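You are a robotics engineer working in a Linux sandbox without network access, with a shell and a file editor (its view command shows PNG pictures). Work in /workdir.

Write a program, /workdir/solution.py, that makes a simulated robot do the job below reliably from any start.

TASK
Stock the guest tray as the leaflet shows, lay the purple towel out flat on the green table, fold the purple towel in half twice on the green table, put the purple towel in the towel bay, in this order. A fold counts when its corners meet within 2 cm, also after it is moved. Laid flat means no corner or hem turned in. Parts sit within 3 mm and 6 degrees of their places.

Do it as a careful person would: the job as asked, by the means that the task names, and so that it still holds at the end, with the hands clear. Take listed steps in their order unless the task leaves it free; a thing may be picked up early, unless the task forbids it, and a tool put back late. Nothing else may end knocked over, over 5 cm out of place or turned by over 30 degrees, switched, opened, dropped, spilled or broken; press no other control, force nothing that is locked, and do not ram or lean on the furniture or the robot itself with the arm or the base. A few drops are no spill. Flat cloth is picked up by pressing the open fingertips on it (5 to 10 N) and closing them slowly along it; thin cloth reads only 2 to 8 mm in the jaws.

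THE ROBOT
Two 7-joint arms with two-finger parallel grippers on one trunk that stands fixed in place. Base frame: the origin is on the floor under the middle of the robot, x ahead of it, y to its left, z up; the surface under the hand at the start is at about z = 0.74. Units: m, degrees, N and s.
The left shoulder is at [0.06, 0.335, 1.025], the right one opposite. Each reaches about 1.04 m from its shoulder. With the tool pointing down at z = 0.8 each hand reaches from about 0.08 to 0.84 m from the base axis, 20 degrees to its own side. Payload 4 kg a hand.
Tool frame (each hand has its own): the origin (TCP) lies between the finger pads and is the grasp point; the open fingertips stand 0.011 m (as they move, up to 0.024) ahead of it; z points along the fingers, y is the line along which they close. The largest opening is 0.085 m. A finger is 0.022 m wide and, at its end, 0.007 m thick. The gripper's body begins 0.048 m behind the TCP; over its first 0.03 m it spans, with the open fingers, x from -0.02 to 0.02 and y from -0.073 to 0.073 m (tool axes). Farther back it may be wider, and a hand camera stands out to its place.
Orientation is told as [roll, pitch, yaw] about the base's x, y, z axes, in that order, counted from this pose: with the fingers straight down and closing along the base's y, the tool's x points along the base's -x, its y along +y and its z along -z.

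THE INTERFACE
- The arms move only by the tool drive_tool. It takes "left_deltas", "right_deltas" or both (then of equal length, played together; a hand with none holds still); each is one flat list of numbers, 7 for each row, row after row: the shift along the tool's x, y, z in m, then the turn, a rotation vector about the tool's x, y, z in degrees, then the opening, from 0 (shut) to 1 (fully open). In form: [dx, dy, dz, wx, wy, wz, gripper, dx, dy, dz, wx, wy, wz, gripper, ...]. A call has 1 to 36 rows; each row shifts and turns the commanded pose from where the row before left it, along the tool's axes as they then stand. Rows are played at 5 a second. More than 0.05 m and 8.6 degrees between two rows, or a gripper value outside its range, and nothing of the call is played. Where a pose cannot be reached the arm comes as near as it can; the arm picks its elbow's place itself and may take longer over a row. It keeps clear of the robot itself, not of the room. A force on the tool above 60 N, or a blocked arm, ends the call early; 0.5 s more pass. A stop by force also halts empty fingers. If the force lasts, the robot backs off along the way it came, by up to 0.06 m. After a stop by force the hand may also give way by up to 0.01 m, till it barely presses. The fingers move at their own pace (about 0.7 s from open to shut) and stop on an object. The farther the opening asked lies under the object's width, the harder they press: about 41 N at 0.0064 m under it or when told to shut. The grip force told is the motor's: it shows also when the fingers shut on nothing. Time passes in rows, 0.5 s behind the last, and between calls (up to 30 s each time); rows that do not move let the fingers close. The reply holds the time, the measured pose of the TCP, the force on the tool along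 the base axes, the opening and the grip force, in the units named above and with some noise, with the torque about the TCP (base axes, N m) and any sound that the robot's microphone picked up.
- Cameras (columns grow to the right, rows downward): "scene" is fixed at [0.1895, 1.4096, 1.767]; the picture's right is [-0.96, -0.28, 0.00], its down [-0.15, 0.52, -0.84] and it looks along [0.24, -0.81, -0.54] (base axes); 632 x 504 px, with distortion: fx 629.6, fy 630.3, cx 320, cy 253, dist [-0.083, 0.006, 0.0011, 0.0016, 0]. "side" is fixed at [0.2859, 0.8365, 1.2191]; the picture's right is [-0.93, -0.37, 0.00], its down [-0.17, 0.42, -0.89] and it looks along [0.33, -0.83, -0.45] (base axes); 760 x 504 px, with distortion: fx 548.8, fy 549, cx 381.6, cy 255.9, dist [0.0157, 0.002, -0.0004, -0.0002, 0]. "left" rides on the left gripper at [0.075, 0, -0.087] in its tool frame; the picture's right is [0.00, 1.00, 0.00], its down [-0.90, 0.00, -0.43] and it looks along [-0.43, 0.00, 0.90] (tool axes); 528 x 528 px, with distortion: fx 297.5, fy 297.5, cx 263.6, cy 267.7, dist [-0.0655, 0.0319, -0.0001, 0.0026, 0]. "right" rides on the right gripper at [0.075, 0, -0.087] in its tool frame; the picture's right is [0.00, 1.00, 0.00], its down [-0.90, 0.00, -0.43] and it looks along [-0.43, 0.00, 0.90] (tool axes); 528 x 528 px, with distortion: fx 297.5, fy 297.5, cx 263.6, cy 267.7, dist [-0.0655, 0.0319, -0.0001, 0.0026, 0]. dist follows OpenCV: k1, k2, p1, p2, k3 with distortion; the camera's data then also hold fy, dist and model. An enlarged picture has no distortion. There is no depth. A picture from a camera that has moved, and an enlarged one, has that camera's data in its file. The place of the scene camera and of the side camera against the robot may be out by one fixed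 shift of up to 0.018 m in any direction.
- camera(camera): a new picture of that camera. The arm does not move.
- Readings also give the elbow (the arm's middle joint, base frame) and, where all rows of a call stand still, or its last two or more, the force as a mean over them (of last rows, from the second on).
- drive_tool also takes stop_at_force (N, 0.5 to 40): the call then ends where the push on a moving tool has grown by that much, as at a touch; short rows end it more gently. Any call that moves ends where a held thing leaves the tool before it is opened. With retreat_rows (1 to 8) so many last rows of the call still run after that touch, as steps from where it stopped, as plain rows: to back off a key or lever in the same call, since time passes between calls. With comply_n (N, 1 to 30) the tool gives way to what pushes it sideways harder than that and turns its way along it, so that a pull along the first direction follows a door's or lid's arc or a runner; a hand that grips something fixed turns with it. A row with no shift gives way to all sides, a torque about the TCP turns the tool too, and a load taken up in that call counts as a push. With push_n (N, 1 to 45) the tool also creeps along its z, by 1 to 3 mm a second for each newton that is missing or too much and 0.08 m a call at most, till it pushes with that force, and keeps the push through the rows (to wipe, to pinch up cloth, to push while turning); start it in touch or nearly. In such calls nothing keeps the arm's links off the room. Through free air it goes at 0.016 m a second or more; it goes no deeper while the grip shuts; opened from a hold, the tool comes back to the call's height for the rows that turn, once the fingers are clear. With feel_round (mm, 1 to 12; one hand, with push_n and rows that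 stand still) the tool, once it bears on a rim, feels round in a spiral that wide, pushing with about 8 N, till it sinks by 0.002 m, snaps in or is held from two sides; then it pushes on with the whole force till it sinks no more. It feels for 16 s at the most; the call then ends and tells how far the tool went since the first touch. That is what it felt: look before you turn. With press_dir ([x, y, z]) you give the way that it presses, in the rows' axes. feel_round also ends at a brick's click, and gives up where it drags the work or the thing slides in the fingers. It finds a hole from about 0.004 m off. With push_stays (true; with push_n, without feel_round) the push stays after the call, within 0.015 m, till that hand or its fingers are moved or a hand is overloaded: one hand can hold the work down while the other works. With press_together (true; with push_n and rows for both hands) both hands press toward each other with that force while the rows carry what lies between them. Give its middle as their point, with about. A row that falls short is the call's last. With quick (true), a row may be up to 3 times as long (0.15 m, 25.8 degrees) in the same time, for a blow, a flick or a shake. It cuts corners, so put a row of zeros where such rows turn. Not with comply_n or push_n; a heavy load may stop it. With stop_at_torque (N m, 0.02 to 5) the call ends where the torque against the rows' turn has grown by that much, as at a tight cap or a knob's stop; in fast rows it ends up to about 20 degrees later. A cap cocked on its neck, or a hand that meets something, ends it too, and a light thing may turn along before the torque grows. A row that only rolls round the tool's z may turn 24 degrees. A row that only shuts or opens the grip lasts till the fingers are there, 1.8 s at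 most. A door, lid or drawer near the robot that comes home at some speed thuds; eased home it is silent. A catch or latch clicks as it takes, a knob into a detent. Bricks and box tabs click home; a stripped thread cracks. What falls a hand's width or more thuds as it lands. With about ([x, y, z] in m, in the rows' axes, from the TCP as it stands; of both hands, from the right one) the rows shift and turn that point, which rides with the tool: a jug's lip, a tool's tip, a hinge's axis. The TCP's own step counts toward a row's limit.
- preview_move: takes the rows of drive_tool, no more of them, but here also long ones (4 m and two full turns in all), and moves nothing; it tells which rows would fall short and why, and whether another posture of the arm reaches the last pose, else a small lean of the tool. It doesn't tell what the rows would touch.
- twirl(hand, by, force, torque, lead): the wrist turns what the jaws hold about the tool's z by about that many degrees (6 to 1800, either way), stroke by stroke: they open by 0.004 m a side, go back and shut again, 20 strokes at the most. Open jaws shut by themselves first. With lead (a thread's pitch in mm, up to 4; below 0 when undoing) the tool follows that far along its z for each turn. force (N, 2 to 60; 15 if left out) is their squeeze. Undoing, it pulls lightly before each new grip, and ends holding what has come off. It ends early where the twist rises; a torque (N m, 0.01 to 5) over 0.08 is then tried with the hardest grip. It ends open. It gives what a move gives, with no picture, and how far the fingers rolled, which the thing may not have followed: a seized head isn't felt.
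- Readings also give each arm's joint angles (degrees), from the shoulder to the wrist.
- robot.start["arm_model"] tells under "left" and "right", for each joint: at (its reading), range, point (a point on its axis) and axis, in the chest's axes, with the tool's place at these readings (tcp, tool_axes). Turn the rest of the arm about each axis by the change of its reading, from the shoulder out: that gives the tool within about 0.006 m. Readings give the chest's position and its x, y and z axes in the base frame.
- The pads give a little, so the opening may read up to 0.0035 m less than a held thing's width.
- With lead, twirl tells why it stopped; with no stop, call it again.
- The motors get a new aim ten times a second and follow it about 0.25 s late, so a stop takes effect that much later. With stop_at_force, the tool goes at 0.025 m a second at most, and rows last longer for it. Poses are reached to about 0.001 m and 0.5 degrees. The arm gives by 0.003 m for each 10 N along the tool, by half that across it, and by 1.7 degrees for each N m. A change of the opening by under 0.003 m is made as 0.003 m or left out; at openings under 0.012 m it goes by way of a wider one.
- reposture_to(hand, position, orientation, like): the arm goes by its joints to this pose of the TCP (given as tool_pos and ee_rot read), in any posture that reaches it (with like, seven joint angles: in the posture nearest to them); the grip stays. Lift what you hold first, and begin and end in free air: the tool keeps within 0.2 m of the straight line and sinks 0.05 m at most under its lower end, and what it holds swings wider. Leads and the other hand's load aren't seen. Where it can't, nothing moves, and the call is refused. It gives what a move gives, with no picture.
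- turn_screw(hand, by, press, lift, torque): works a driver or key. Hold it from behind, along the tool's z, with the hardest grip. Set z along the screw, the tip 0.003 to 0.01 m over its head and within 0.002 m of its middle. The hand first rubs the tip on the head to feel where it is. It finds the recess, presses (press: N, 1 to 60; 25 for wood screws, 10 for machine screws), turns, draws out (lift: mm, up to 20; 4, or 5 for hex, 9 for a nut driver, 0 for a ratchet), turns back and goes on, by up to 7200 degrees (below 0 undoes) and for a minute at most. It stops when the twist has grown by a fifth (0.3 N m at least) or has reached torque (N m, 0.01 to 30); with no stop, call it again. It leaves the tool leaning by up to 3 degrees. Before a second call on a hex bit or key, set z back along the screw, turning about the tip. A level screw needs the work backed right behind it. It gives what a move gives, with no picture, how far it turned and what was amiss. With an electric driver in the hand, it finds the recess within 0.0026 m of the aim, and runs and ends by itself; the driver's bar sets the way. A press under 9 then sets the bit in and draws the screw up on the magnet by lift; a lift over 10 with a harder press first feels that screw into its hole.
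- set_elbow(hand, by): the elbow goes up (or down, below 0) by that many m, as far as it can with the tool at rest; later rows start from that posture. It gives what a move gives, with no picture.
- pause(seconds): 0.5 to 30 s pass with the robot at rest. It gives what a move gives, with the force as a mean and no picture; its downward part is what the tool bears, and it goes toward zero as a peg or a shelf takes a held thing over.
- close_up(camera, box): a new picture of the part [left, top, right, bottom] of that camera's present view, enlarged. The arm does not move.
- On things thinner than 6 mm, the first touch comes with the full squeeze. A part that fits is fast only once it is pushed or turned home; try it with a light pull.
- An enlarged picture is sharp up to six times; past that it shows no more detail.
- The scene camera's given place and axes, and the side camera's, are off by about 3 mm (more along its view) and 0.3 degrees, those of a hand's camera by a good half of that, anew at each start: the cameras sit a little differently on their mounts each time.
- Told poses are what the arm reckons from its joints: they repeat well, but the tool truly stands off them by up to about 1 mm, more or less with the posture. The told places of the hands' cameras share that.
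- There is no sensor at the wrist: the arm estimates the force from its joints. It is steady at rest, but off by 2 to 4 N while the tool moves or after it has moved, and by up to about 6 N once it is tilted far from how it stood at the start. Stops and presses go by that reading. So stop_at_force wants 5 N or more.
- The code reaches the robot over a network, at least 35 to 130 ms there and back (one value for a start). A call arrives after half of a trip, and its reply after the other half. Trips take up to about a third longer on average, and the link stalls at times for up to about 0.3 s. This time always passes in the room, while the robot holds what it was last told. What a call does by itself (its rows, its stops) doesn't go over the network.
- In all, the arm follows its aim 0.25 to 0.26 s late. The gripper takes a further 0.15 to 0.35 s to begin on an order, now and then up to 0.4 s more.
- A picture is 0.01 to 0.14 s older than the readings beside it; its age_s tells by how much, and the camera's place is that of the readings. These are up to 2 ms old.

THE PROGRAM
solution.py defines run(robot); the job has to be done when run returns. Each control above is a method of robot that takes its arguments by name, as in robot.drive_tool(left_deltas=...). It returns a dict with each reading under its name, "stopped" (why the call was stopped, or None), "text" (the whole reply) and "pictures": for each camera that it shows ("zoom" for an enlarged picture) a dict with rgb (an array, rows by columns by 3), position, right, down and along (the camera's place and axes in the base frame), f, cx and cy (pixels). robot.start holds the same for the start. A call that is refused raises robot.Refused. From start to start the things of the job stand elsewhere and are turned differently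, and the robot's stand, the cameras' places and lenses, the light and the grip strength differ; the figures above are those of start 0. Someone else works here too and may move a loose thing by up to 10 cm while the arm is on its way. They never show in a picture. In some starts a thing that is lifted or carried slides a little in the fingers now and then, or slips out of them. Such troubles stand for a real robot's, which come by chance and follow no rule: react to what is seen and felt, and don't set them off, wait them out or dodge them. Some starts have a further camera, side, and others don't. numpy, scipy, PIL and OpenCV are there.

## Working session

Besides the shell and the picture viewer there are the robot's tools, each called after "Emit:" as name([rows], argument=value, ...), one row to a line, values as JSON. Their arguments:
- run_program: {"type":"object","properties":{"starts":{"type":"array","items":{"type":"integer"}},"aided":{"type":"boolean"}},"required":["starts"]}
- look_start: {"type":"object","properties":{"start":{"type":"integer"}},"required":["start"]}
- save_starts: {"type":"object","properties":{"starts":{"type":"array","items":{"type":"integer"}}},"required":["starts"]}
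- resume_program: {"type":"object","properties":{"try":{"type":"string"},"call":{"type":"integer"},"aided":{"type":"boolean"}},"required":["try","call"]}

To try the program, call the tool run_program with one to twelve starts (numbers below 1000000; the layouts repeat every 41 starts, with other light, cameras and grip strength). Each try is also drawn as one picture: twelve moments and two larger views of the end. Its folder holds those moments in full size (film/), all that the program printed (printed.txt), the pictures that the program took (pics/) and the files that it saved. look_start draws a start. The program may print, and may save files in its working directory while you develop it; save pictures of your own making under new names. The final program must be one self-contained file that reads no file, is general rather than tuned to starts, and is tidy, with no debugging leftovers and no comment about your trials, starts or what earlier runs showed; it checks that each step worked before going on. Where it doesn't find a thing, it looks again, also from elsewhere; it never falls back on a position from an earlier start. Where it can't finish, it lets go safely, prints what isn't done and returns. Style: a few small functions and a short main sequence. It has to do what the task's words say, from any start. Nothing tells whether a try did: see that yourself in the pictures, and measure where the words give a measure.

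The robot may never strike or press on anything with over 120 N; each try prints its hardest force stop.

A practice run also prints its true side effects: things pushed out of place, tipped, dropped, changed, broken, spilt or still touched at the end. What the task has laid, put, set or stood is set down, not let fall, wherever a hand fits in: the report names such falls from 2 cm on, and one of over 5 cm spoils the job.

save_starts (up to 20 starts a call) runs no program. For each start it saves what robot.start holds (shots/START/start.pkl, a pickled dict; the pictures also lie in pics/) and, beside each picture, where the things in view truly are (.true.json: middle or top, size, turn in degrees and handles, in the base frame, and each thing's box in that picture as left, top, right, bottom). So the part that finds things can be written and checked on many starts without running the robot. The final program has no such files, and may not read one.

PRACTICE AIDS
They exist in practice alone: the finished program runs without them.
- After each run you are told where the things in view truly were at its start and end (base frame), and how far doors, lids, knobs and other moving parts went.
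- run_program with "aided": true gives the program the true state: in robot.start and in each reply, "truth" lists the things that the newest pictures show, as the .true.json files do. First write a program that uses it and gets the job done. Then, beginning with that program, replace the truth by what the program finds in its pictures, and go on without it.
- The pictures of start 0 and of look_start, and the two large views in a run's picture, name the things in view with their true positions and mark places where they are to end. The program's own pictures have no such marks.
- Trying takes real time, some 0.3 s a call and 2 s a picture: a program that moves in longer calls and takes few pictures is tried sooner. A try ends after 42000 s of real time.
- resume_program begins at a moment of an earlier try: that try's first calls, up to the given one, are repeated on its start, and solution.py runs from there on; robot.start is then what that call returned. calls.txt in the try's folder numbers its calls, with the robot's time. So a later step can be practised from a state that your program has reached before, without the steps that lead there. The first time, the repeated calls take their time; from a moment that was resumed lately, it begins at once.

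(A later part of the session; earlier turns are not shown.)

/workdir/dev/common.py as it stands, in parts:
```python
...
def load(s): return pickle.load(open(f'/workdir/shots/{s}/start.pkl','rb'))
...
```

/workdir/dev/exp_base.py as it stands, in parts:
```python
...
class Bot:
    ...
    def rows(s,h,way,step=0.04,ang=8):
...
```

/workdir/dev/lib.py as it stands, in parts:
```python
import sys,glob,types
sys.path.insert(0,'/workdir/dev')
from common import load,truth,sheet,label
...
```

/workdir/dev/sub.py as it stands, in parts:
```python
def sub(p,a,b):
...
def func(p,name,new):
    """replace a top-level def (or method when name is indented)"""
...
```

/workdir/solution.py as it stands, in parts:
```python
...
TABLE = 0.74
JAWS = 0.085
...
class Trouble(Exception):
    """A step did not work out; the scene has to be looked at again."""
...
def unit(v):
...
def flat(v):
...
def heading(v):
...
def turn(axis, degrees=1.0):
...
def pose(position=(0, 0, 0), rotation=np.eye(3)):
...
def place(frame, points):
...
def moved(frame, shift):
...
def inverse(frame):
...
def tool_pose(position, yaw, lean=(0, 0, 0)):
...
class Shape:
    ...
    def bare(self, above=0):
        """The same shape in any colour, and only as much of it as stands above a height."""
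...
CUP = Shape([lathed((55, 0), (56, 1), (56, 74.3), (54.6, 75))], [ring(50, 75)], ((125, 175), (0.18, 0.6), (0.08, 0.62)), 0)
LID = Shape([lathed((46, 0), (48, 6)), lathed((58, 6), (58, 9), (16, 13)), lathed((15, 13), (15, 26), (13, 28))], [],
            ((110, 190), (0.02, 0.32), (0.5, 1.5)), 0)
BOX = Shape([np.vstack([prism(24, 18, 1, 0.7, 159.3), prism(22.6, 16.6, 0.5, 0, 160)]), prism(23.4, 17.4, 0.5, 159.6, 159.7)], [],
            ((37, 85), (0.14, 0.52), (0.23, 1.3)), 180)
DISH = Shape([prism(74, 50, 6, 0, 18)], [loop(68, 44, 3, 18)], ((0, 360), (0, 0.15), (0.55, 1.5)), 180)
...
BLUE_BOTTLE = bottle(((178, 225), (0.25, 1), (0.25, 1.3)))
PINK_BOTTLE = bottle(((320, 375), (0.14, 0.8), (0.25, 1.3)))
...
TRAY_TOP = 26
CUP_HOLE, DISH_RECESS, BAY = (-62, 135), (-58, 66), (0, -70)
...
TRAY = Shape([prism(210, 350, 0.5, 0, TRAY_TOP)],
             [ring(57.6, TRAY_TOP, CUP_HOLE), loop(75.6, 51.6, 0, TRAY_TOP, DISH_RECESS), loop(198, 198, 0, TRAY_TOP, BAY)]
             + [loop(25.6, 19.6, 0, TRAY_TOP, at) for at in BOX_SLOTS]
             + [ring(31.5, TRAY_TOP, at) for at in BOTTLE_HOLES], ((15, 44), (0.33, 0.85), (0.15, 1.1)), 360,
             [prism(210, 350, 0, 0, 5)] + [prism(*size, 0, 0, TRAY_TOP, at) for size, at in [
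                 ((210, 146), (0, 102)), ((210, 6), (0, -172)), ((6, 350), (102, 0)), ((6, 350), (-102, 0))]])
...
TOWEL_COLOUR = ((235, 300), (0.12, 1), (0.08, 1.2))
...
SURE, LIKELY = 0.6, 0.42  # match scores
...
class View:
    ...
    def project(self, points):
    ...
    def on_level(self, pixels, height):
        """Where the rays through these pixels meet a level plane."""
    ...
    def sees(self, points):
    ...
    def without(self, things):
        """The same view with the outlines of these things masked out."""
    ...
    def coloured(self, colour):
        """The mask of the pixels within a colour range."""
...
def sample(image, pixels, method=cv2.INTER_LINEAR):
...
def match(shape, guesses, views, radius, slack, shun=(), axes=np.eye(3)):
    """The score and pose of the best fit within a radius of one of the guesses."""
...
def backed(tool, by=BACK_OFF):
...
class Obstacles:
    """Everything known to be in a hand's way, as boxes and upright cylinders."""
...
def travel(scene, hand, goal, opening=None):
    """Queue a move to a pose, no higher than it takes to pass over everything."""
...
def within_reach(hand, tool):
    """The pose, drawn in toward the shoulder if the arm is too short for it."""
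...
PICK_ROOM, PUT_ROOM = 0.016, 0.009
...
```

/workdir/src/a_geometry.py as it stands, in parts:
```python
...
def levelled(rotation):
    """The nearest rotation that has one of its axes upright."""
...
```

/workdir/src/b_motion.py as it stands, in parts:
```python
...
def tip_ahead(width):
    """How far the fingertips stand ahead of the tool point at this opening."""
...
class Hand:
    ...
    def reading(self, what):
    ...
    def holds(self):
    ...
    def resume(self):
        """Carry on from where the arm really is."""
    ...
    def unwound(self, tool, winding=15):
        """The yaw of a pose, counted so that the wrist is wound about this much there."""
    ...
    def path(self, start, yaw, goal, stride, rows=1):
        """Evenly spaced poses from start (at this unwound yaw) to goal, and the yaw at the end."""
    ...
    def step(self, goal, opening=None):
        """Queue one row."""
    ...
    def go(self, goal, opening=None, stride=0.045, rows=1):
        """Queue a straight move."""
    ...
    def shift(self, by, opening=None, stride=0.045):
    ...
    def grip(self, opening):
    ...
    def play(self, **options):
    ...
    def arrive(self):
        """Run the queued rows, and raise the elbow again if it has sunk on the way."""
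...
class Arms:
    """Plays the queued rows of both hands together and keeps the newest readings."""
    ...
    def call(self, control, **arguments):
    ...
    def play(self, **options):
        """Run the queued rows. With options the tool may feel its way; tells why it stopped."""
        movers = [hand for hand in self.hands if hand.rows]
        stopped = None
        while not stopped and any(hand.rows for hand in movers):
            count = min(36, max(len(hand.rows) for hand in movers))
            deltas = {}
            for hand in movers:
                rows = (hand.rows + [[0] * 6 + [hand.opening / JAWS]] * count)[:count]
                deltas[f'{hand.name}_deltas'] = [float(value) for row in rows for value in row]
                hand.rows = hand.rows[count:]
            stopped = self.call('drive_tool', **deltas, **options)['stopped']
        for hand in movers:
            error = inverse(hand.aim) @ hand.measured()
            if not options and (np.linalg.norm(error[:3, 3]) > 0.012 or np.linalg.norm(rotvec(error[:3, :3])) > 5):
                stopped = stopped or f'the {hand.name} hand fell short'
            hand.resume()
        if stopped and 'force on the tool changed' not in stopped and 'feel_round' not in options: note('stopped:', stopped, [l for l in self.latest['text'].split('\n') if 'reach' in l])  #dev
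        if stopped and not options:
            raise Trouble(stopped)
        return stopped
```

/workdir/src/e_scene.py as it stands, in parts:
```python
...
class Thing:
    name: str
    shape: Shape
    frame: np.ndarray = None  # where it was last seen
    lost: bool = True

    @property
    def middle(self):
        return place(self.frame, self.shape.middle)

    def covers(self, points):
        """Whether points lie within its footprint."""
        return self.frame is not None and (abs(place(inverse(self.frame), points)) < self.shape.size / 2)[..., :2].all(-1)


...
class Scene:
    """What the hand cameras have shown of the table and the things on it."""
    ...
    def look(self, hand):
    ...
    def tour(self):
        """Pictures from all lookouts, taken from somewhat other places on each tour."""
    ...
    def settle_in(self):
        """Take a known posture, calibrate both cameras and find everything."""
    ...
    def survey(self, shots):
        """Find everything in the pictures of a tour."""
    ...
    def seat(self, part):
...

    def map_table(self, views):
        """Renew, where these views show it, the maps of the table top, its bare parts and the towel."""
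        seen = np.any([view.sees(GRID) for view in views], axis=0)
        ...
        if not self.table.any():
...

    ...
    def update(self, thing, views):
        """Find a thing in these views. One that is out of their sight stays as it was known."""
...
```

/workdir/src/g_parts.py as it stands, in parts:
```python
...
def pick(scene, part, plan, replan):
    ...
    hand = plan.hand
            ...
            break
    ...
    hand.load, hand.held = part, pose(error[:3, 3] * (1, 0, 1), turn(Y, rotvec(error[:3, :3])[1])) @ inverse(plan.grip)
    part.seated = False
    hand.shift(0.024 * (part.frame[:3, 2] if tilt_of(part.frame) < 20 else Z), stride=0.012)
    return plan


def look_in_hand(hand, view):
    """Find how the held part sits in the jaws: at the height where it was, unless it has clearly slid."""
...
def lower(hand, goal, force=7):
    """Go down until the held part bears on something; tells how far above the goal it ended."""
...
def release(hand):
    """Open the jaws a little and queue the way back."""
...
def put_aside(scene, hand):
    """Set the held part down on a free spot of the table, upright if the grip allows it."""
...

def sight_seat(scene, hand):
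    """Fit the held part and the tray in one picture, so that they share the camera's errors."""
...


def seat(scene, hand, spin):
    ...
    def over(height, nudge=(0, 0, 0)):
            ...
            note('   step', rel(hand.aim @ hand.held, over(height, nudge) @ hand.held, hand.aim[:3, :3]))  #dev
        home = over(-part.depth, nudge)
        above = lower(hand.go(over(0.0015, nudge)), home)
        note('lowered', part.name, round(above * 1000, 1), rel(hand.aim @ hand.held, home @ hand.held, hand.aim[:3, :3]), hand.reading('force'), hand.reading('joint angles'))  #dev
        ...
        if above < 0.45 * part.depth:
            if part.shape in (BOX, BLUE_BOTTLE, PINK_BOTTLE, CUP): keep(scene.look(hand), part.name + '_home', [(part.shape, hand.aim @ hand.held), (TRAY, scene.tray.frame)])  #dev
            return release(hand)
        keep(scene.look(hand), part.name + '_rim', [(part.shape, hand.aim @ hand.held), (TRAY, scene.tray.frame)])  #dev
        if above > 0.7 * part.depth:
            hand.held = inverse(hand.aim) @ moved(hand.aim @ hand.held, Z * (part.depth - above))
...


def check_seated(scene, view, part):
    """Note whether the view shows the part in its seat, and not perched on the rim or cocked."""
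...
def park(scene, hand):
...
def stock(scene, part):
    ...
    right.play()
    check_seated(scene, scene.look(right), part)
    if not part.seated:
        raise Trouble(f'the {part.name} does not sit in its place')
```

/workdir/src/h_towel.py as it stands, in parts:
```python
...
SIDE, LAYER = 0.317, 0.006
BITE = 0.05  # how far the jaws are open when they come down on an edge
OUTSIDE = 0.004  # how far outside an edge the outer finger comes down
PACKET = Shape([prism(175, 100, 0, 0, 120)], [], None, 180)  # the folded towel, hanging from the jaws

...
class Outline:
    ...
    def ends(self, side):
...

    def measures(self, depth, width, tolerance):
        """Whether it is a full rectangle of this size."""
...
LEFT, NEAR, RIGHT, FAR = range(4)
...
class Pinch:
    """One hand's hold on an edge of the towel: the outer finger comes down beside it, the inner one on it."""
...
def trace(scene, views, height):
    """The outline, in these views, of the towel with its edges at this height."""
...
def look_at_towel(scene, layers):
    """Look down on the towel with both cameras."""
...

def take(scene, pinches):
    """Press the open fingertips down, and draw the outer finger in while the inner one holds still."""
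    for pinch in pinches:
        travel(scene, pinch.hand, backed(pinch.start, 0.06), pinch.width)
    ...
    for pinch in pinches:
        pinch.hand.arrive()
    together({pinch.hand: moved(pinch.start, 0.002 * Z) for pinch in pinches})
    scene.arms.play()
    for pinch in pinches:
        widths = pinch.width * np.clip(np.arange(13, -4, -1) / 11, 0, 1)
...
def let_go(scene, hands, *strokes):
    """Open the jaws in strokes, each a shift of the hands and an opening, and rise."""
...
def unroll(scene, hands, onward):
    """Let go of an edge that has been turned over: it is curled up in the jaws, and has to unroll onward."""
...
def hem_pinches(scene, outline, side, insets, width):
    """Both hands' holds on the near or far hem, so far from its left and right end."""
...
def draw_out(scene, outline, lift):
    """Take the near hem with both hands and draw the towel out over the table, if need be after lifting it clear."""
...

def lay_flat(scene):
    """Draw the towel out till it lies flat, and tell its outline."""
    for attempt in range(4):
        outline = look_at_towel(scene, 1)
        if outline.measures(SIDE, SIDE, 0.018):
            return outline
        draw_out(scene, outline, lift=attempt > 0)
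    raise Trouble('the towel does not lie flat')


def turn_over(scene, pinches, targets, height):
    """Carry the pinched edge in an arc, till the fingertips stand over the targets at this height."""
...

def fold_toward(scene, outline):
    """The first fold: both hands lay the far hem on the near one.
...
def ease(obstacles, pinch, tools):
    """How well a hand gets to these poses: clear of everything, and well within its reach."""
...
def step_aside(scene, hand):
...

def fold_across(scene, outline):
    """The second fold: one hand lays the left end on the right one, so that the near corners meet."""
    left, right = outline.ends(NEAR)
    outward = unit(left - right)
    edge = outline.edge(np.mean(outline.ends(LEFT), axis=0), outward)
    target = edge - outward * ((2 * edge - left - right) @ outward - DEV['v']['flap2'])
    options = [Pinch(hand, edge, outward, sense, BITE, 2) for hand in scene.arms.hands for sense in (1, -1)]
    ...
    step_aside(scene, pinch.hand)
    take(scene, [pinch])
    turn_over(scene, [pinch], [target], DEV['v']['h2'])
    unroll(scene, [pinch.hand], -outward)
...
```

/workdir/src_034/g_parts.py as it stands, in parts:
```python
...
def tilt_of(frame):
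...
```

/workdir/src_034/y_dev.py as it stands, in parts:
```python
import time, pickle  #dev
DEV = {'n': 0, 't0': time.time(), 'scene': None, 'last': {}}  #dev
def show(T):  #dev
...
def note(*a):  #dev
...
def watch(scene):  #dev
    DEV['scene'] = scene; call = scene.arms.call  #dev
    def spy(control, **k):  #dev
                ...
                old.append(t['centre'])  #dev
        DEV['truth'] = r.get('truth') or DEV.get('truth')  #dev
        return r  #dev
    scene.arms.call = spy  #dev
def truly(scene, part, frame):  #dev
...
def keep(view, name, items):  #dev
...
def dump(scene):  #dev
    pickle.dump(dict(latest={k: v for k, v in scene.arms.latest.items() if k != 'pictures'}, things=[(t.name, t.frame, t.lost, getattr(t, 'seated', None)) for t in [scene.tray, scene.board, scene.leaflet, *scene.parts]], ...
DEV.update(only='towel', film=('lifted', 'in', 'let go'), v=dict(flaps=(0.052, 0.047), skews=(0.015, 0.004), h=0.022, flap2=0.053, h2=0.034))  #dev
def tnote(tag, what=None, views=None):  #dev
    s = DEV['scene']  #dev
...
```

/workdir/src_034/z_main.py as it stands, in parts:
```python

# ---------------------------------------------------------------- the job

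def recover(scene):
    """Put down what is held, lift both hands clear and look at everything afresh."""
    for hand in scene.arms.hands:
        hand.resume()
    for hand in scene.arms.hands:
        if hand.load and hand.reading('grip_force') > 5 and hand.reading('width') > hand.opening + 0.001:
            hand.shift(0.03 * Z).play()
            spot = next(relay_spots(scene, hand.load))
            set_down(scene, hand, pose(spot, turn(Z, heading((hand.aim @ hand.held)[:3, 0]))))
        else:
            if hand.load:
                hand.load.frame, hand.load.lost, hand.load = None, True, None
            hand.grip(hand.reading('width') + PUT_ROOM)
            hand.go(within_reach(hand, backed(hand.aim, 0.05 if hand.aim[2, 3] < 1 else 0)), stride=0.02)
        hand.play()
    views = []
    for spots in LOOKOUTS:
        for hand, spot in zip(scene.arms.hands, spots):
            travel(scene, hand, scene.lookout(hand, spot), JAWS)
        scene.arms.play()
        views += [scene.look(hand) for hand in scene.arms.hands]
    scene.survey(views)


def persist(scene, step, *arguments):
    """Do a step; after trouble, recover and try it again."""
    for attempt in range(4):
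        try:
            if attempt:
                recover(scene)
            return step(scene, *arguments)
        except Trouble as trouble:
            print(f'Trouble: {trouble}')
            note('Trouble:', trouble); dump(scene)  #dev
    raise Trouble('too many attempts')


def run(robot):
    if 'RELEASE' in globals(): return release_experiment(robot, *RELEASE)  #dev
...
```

```bash
cd /workdir && python3 - <<'E'
import sys; sys.path.insert(0,'/workdir/dev')
from sub import *
func('g_parts.py','check_seated','''
def check_seated(scene, hand, part):
    """Look from two places whether the part is in its seat, and not perched on the rim or cocked."""
    views, sideways = [scene.look(hand)], hand.aim[:3, 1]
    toward_shoulder = np.sign(sideways @ (hand.shoulder - hand.aim[:3, 3]))
    travel(scene, hand, within_reach(hand, moved(hand.aim, 0.07 * toward_shoulder * sideways + 0.04 * Z))).play()
    views.append(scene.look(hand))
    home = pose(scene.seat(part)[:3, 3], levelled(part.frame[:3, :3]))
    deep = part.depth > 0.01
    shape, cocked = part.shape.bare(above=part.depth * deep), 1 if deep else 4
    guesses = [moved(home, Z * part.depth * share) for share in ((0, 1) if deep else (0, 0.5, 1))]
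    score, frame = match(shape, guesses, views, 0.005, (3, 3, 2, cocked, cocked, 3))
    off = place(frame, shape.middle) - place(home, shape.middle)
    one = match(shape, guesses, views[:1], 0.005, (3, 3, 2, cocked, cocked, 3))[1]  #dev
    note('check', part.name, round(score, 2), mm(off * 10), round(tilt_of(frame), 1), 'one view', mm((place(one, shape.middle) - place(home, shape.middle)) * 10), round(tilt_of(one), 1), truly(scene, part, frame))  #dev
    for k, view in enumerate(views): keep(view, part.name + '_check%d' % k, [(part.shape, home)])  #dev
    part.seated = score > LIKELY and tilt_of(frame) < 4.5 and np.linalg.norm(flat(off)) < 0.004 and off[2] < 0.4 * part.depth
    part.frame = home if part.seated else frame
    if not part.seated:
        raise Trouble(f'the {part.name} does not sit in its place')
''')
sub('g_parts.py','''    check_seated(scene, scene.look(right), part)
    if not part.seated:
        raise Trouble(f'the {part.name} does not sit in its place')''','''    check_seated(scene, right, part)''')
sub('g_parts.py','''        home = over(-part.depth, nudge)
''','''        if fault(part): lower(hand.go(over(0.0015, np.array([0.003, 0, 0]) * DEV['rng'].choice((1, -1)))), over(-part.depth), 9); return release(hand)  #dev
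        home = over(-part.depth, nudge)
''')
sub('g_parts.py','''            if part.shape in (BOX, BLUE_BOTTLE, PINK_BOTTLE, CUP): keep(scene.look(hand), part.name + '_home', [(part.shape, hand.aim @ hand.held), (TRAY, scene.tray.frame)])  #dev
''','')
sub('g_parts.py','''        keep(scene.look(hand), part.name + '_rim', [(part.shape, hand.aim @ hand.held), (TRAY, scene.tray.frame)])  #dev
''','')
sub('g_parts.py',"    part.seated = False\n    hand.shift","    part.seated = False\n    DEV['fresh'] = True  #dev\n    hand.shift")
sub('b_motion.py','''        movers = [hand for hand in self.hands if hand.rows]
''','''        inject(self, options)  #dev
        movers = [hand for hand in self.hands if hand.rows]
''')
# ---- towel
T='h_towel.py'
sub(T,'''PACKET = Shape''','''FLAPS, SKEWS = (0.048, 0.047), (0.015, 0.004)  # left, right: how far the hem unrolls, and is led to the right
PACKET = Shape''')
sub(T,'''    def measures(self''','''    def shown_in(self, view, height):
        """Whether the towel still ends here, as far as the view tells."""
        inward = 0.012 * unit(self.middle - self.rim)
        inside, outside = self.rim + Z * height + inward, self.rim + Z * height - inward
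        purple = view.coloured(TOWEL_COLOUR)
        agree = (sample(purple, view.project(inside)) - sample(purple, view.project(outside)))[view.sees(inside) & view.sees(outside)]
        note('shown', len(agree), round(float(agree.mean()), 2))  #dev
        return agree.sum() >= 0.6 * len(agree)

    def measures(self''')
sub(T,'''def take(scene, pinches):
    """Press the open fingertips down, and draw the outer finger in while the inner one holds still."""
''','''def take(scene, pinches, outline=None):
    """Press the open fingertips down, and draw the outer finger in while the inner one holds still."""
''')
sub(T,'''        pinch.hand.arrive()
    together''','''        pinch.hand.arrive()
    if outline and not outline.shown_in(scene.look(pinch.hand), LAYER * pinch.layers):
        raise Trouble('the towel is no longer where it was')
    together''')
func(T,'lay_flat','''
def lay_flat(scene):
    """Draw the towel out till it lies flat, and tell its outline."""
    for attempt in range(5):
        outline = look_at_towel(scene, 1)
        if outline.measures(SIDE, SIDE, 0.018):
            return outline
        draw_out(scene, outline, lift=attempt > 0)
    raise Trouble('the towel does not lie flat')
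''')
func(T,'fold_toward','''
def fold_toward(scene):
    """The first fold, once the towel lies flat: both hands lay the far hem on the near one.

    The upper layer goes a little to the right, since it gains on the lower one in the second fold.
    """
    outline = lay_flat(scene)
    pinches = hem_pinches(scene, outline, FAR, (0.016, 0.016), BITE)
    take(scene, pinches, outline)
    onward = outline.outward(NEAR)
    right = np.cross(Z, onward)
    targets = [corner - onward * flap + right * (0.016 * hand.side + skew)
               for hand, corner, flap, skew in zip(scene.arms.hands, outline.ends(NEAR), FLAPS, SKEWS)]
    turn_over(scene, pinches, targets, 0.022)
    unroll(scene, scene.arms.hands, onward)
''')
sub(T,'''def fold_across(scene, outline):
    """The second fold: one hand lays the left end on the right one, so that the near corners meet."""
''','''def fold_across(scene):
    """The second fold: one hand lays the left end on the right one, so that the near corners meet."""
    outline = look_at_towel(scene, 2)
    if not outline.measures(SIDE / 2, SIDE, 0.03):
        raise Trouble('the towel is not folded in half')
''')
sub(T,"- DEV['v']['flap2'])","- 0.045)")
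sub(T,"    take(scene, [pinch])\n    turn_over(scene, [pinch], [target], DEV['v']['h2'])","    take(scene, [pinch], outline)\n    turn_over(scene, [pinch], [target], 0.034)")
func(T,'stow','''
def plan_stowing(scene, outline):
    """The best hold on the folded towel's open end, the way it then points in the bay, and the poses that lay it there."""
    hand, obstacles = scene.arms.right, Obstacles(scene)
    outward = unit(np.mean(outline.ends(RIGHT), axis=0) - np.mean(outline.ends(LEFT), axis=0))
    edge = outline.edge(outline.middle + 0.01 * outline.outward(NEAR), outward)
    inward = np.cross(Z, unit(flat(hand.shoulder - scene.bay[:3, 3])))
    options = []
    for sense, quarter, lean in itertools.product((1, -1), range(4), (0, 8, 16, 24)):
        pinch = Pinch(hand, edge, outward, sense, 0.078, 4)
        tips = (edge - outward * (pinch.flap - 0.008) - outline.middle) @ turn(Z, heading(outward))
        laid = scene.bay @ pose(rotation=turn(Z, 90 * quarter))
        way = laying(pinch, outline, place(laid, tips), laid[:3, 0], lean * inward)
        turning = abs(hand.unwound(way[0]) - hand.unwound(pinch.start))
        options.append((ease(obstacles, pinch, [pinch.start, *way]) - 2e-5 * turning - 2e-4 * lean, pinch, laid[:3, 0], way))
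    note('stow options', [round(o[0], 4) for o in options])  #dev
    return max(options, key=lambda option: option[0])[1:]


def look_into_bay(scene):
    """Look down on the bay, find the tray again, and return the view."""
    hand, middle = scene.arms.right, scene.bay[:3, 3]
    outward = unit(flat(middle - hand.shoulder))
    travel(scene, hand, within_reach(hand, tool_pose(middle + 0.28 * Z, heading(outward))), JAWS).arrive()
    view = scene.look(hand)
    sight_tray(scene, view, BAY, 0.3)
    return view


def stow(scene):
    """Take the folded towel by its open end, which keeps the layers together, and lay it into the bay spine first."""
    hand = scene.arms.right
    look_into_bay(scene)
    outline = look_at_towel(scene, 4)
    if not outline.measures(SIDE / 2, SIDE / 2, 0.035):
        raise Trouble('the towel is not folded in half twice')
    pinch, onward, way = plan_stowing(scene, outline)
    step_aside(scene, hand)
    take(scene, [pinch], outline)
    for tool in laying(pinch, outline, pinch.edge - pinch.outward * pinch.flap, pinch.outward)[::-1]:
        hand.go(tool, stride=0.018)
    hand.play()
    tnote('lifted')  #dev
    hand.load, hand.held, scene.towel = Thing('towel', PACKET), np.eye(4), np.zeros_like(scene.towel)
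    travel(scene, hand, way[0]).play()
    tnote('over')  #dev
    for tool in way[1:]:
        hand.go(tool, stride=0.015)
    hand.play()
    tnote('in')  #dev
    hand.load = None
    let_go(scene, [hand], (0.025 * onward + 0.005 * Z, 0.06))
    note('bay', show(scene.bay), 'outward', np.round(onward, 2))  #dev


def check_stowed(scene):
    """Look whether the towel lies within the bay's walls."""
    view = look_into_bay(scene)
    scene.map_table([view])
    outline = trace(scene, [view], 0.02)
    tnote('stowed', outline, [view])  #dev
    note('in bay', mm(place(inverse(scene.bay), outline.rim).min(0)), mm(place(inverse(scene.bay), outline.rim).max(0)))  #dev
    if abs(place(inverse(scene.bay), outline.rim)).max() > 0.104:
        raise Trouble('the towel does not lie within the bay')
''')
func(T,'laying','''
def laying(pinch, outline, tips, outward, lean=0 * Z):
    """The poses in which the hanging part of the folded towel is laid down, till the fingertips are over a point."""
    hanging = (pinch.edge - outline.edge(pinch.edge, -pinch.outward)) @ pinch.outward - pinch.flap
    way = [(-hanging, hanging + 0.05), (-hanging, hanging + 0.02), (-0.03, 0.045), (0, 0.02)]
    yaw, lean = heading(outward) + 90 * pinch.sense, 10 * np.cross(Z, outward) + lean
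    return [backed(tool_pose(tips + outward * ahead + Z * height, yaw, lean), tip_ahead(0)) for ahead, height in way]
''')
sub('e_scene.py','''    def map_table(''','''    @property
    def bay(self):
        return self.tray.frame @ pose(np.array([*BAY, 5]) / 1000)

    def map_table(''')
func('g_parts.py','sight_seat','''
def sight_tray(scene, view, spot, enough=SURE):
    """Fit the tray anew, so that a spot on its top (mm) is just where this view shows it."""
    rest = view.without(part for part in scene.parts if part.seated or part is scene.arms.right.load)
    score, frame = match(TRAY, [scene.tray.frame], [rest], 0.01, (5, 5, 0.5, 0.1, 0.1, 2))
    note('tray', round(score, 2), show(frame), 'moved', mm(10 * (frame - scene.tray.frame)[:2, 3]))  #dev
    if score < enough:
        raise Trouble('the tray is no longer where it was')
    spot = np.array([*spot, TRAY_TOP]) / 1000
    seen = view.on_level(view.project(place(frame, spot)), TABLE + spot[2])
    scene.tray.frame = pose(seen, turn(Z, heading(frame[:3, 0]))) @ pose(-spot)


def sight_seat(scene, hand):
    """Fit the held part and the tray in one picture, so that they share the camera's errors."""
    view = scene.look(hand)
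    look_in_hand(hand, view)
    keep(view, hand.load.name + '_seat', [(hand.load.shape, hand.load.frame), (TRAY, scene.tray.frame)])  #dev
    sight_tray(scene, view, hand.load.seat[:2])
''')
open('/workdir/src/z_main.py','w').write('''
# ---------------------------------------------------------------- the job

def free_hand(scene, hand):
    """Set down whatever the hand holds, and draw the open jaws back."""
    hand.resume()
    if hand.holds() and isinstance(hand.load, Part):
        with suppress(Trouble):
            put_aside(scene, hand)
            hand.play()
    if hand.holds():
        hand.shift(Z * (TABLE - hand.aim[2, 3]), stride=0.004).play(stop_at_force=6)
    if hand.load:
        hand.load.frame, hand.load.lost, hand.load = None, True, None
    if hand.aim[2, 3] < 1:
        hand.grip(max(hand.reading('width') + PUT_ROOM, 0.025))
        hand.go(within_reach(hand, backed(hand.aim, 0.05)), stride=0.02).play()


def persist(scene, step, *arguments, attempts=4):
    """Do a step; after trouble, free the hands, look at everything afresh and try again."""
    for attempt in range(attempts):
        try:
            if attempt:
                for hand in scene.arms.hands:
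                    free_hand(scene, hand)
                scene.survey(scene.tour())
                dump(scene)  #dev
            return step(scene, *arguments)
        except (Trouble, ValueError) as trouble:
            note('Trouble:', repr(trouble) if isinstance(trouble, Trouble) else traceback.format_exc())  #dev
            print(f'Trouble: {trouble}')
    raise Trouble('too many attempts')


def clear_hands(scene):
    for hand in scene.arms.hands:
        with suppress(Trouble):
            free_hand(scene, hand)
            park(scene, hand)


def run(robot):
    scene = Scene(Arms(robot))
    watch(scene)  #dev
    steps = [(f'seat the {part.name}', stock, part) for part in scene.parts]
    steps += [('lay the towel flat and fold it', fold_toward), ('fold the towel again', fold_across),
              ('put the towel in the bay', stow), ('see the towel lie in the bay', check_stowed)]
    if DEV['only']: steps = [step for step in steps if any(word in step[0] for word in DEV['only'])]  #dev
    try:
        scene.settle_in()
        dump(scene)  #dev
        while steps:
            if DEV['goon']: dev_step(scene, steps.pop(0)); continue  #dev
            persist(scene, *steps[0][1:], attempts=8 if steps[0][1] is stock else 3)
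            steps.pop(0)
    except Trouble as trouble:
        print(f'Stopped ({trouble}). Not done: ' + '; '.join(step[0] for step in steps))
    clear_hands(scene)
    note('end')  #dev
''')
s=open('/workdir/src/y_dev.py').read()
s=s.replace("import time, pickle","import time, pickle, traceback")
s=s.replace("DEV.update(only='towel', film=('lifted', 'in', 'let go'), v=dict(flaps=(0.052, 0.047), skews=(0.015, 0.004), h=0.022, flap2=0.053, h2=0.034))  #dev\n","")
s=s.replace("DEV['scene'] = scene; call","DEV['rng'] = np.random.default_rng(int(abs(sum(scene.arms.latest['left_tool_pos'])) * 1e4)); DEV['scene'] = scene; call")
s=s.replace("        DEV['truth'] = r.get('truth') or DEV.get('truth')  #dev\n","        DEV['truth'] = r.get('truth') or DEV.get('truth'); DEV['all'] = (DEV.get('all', []) + [(DEV['n'], r.get('truth'))] * (control == 'camera'))[-6:]  #dev\n")
s=s.replace("pickle.dump(dict(latest=","pickle.dump(dict(all=DEV.get('all'), latest=")
s+='''def fault(part):  #dev
    if part.shape in (DISH, LID) and DEV['rng'].random() < DEV['faults'] and not DEV.get(part.name): DEV[part.name] = 1; note('INJECT fault', part.name); return True  #dev
def inject(arms, options):  #dev
    for hand in arms.hands:  #dev
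        if DEV.get('fresh') and isinstance(hand.load, Part) and hand.rows:  #dev
            DEV['fresh'] = False; k = int(DEV['rng'].integers(5, 15)); n = DEV.setdefault('slips ' + hand.load.name, [0])  #dev
            if DEV['rng'].random() < DEV['slips'] and len(hand.rows) > k + 1 and n[0] < 2:  #dev
                n[0] += 1; rows = hand.rows[:k] + [r[:6] + [min(1, r[6] + 0.15)] for r in hand.rows[k:k + 2]]; hand.opening = rows[-1][6] * JAWS  #dev
                arms.call('drive_tool', **{hand.name + '_deltas': [float(v) for r in rows for v in r]}); hand.resume()  #dev
                note('INJECT slip', hand.load.name, 'row', k, show(hand.aim @ hand.held)); raise Trouble('injected slip')  #dev
def dev_step(scene, step):  #dev
    try: persist(scene, *step[1:], attempts=5)  #dev
    except Trouble:  #dev
        note('GAVE UP', step[0])  #dev
        with suppress(Trouble): [free_hand(scene, h) for h in scene.arms.hands]; scene.survey(scene.tour())  #dev
def mm(a): return np.int32(np.round(np.array(a) * 1000)).tolist()  #dev
'''
open('/workdir/src/y_dev.py','w').write(s)
E
rm src/y_exp.py; echo "DEV.update(only=None, film=(), slips=0, faults=0, goon=False)  #dev" > src/y_var.py; ./build.sh; python3 -m pyflakes solution.py 2>/dev/null | head
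```

```text
1828 solution.py
```

```bash
cd /workdir && ls && cat build.sh && wc -l src/*.py
```

```text
build.sh
dev
pics
runs
shots
solution.py
src
src_034
start0
view
#!/bin/bash
# dev build: all sources; "./build.sh final" strips the dev lines and files
cd /workdir
if [ "$1" = final ]; then cat $(ls src/*.py | grep -v '/y_') | grep -v '#dev$' > solution.py; else cat src/*.py > solution.py; fi
python3 -c "import solution" && wc -l solution.py
  107 src/a_geometry.py
  154 src/b_motion.py
  106 src/c_shapes.py
  304 src/d_vision.py
  191 src/e_scene.py
  199 src/f_planning.py
  260 src/g_parts.py
  380 src/h_towel.py
   66 src/y_dev.py
    1 src/y_var.py
   60 src/z_main.py
 1828 total
```

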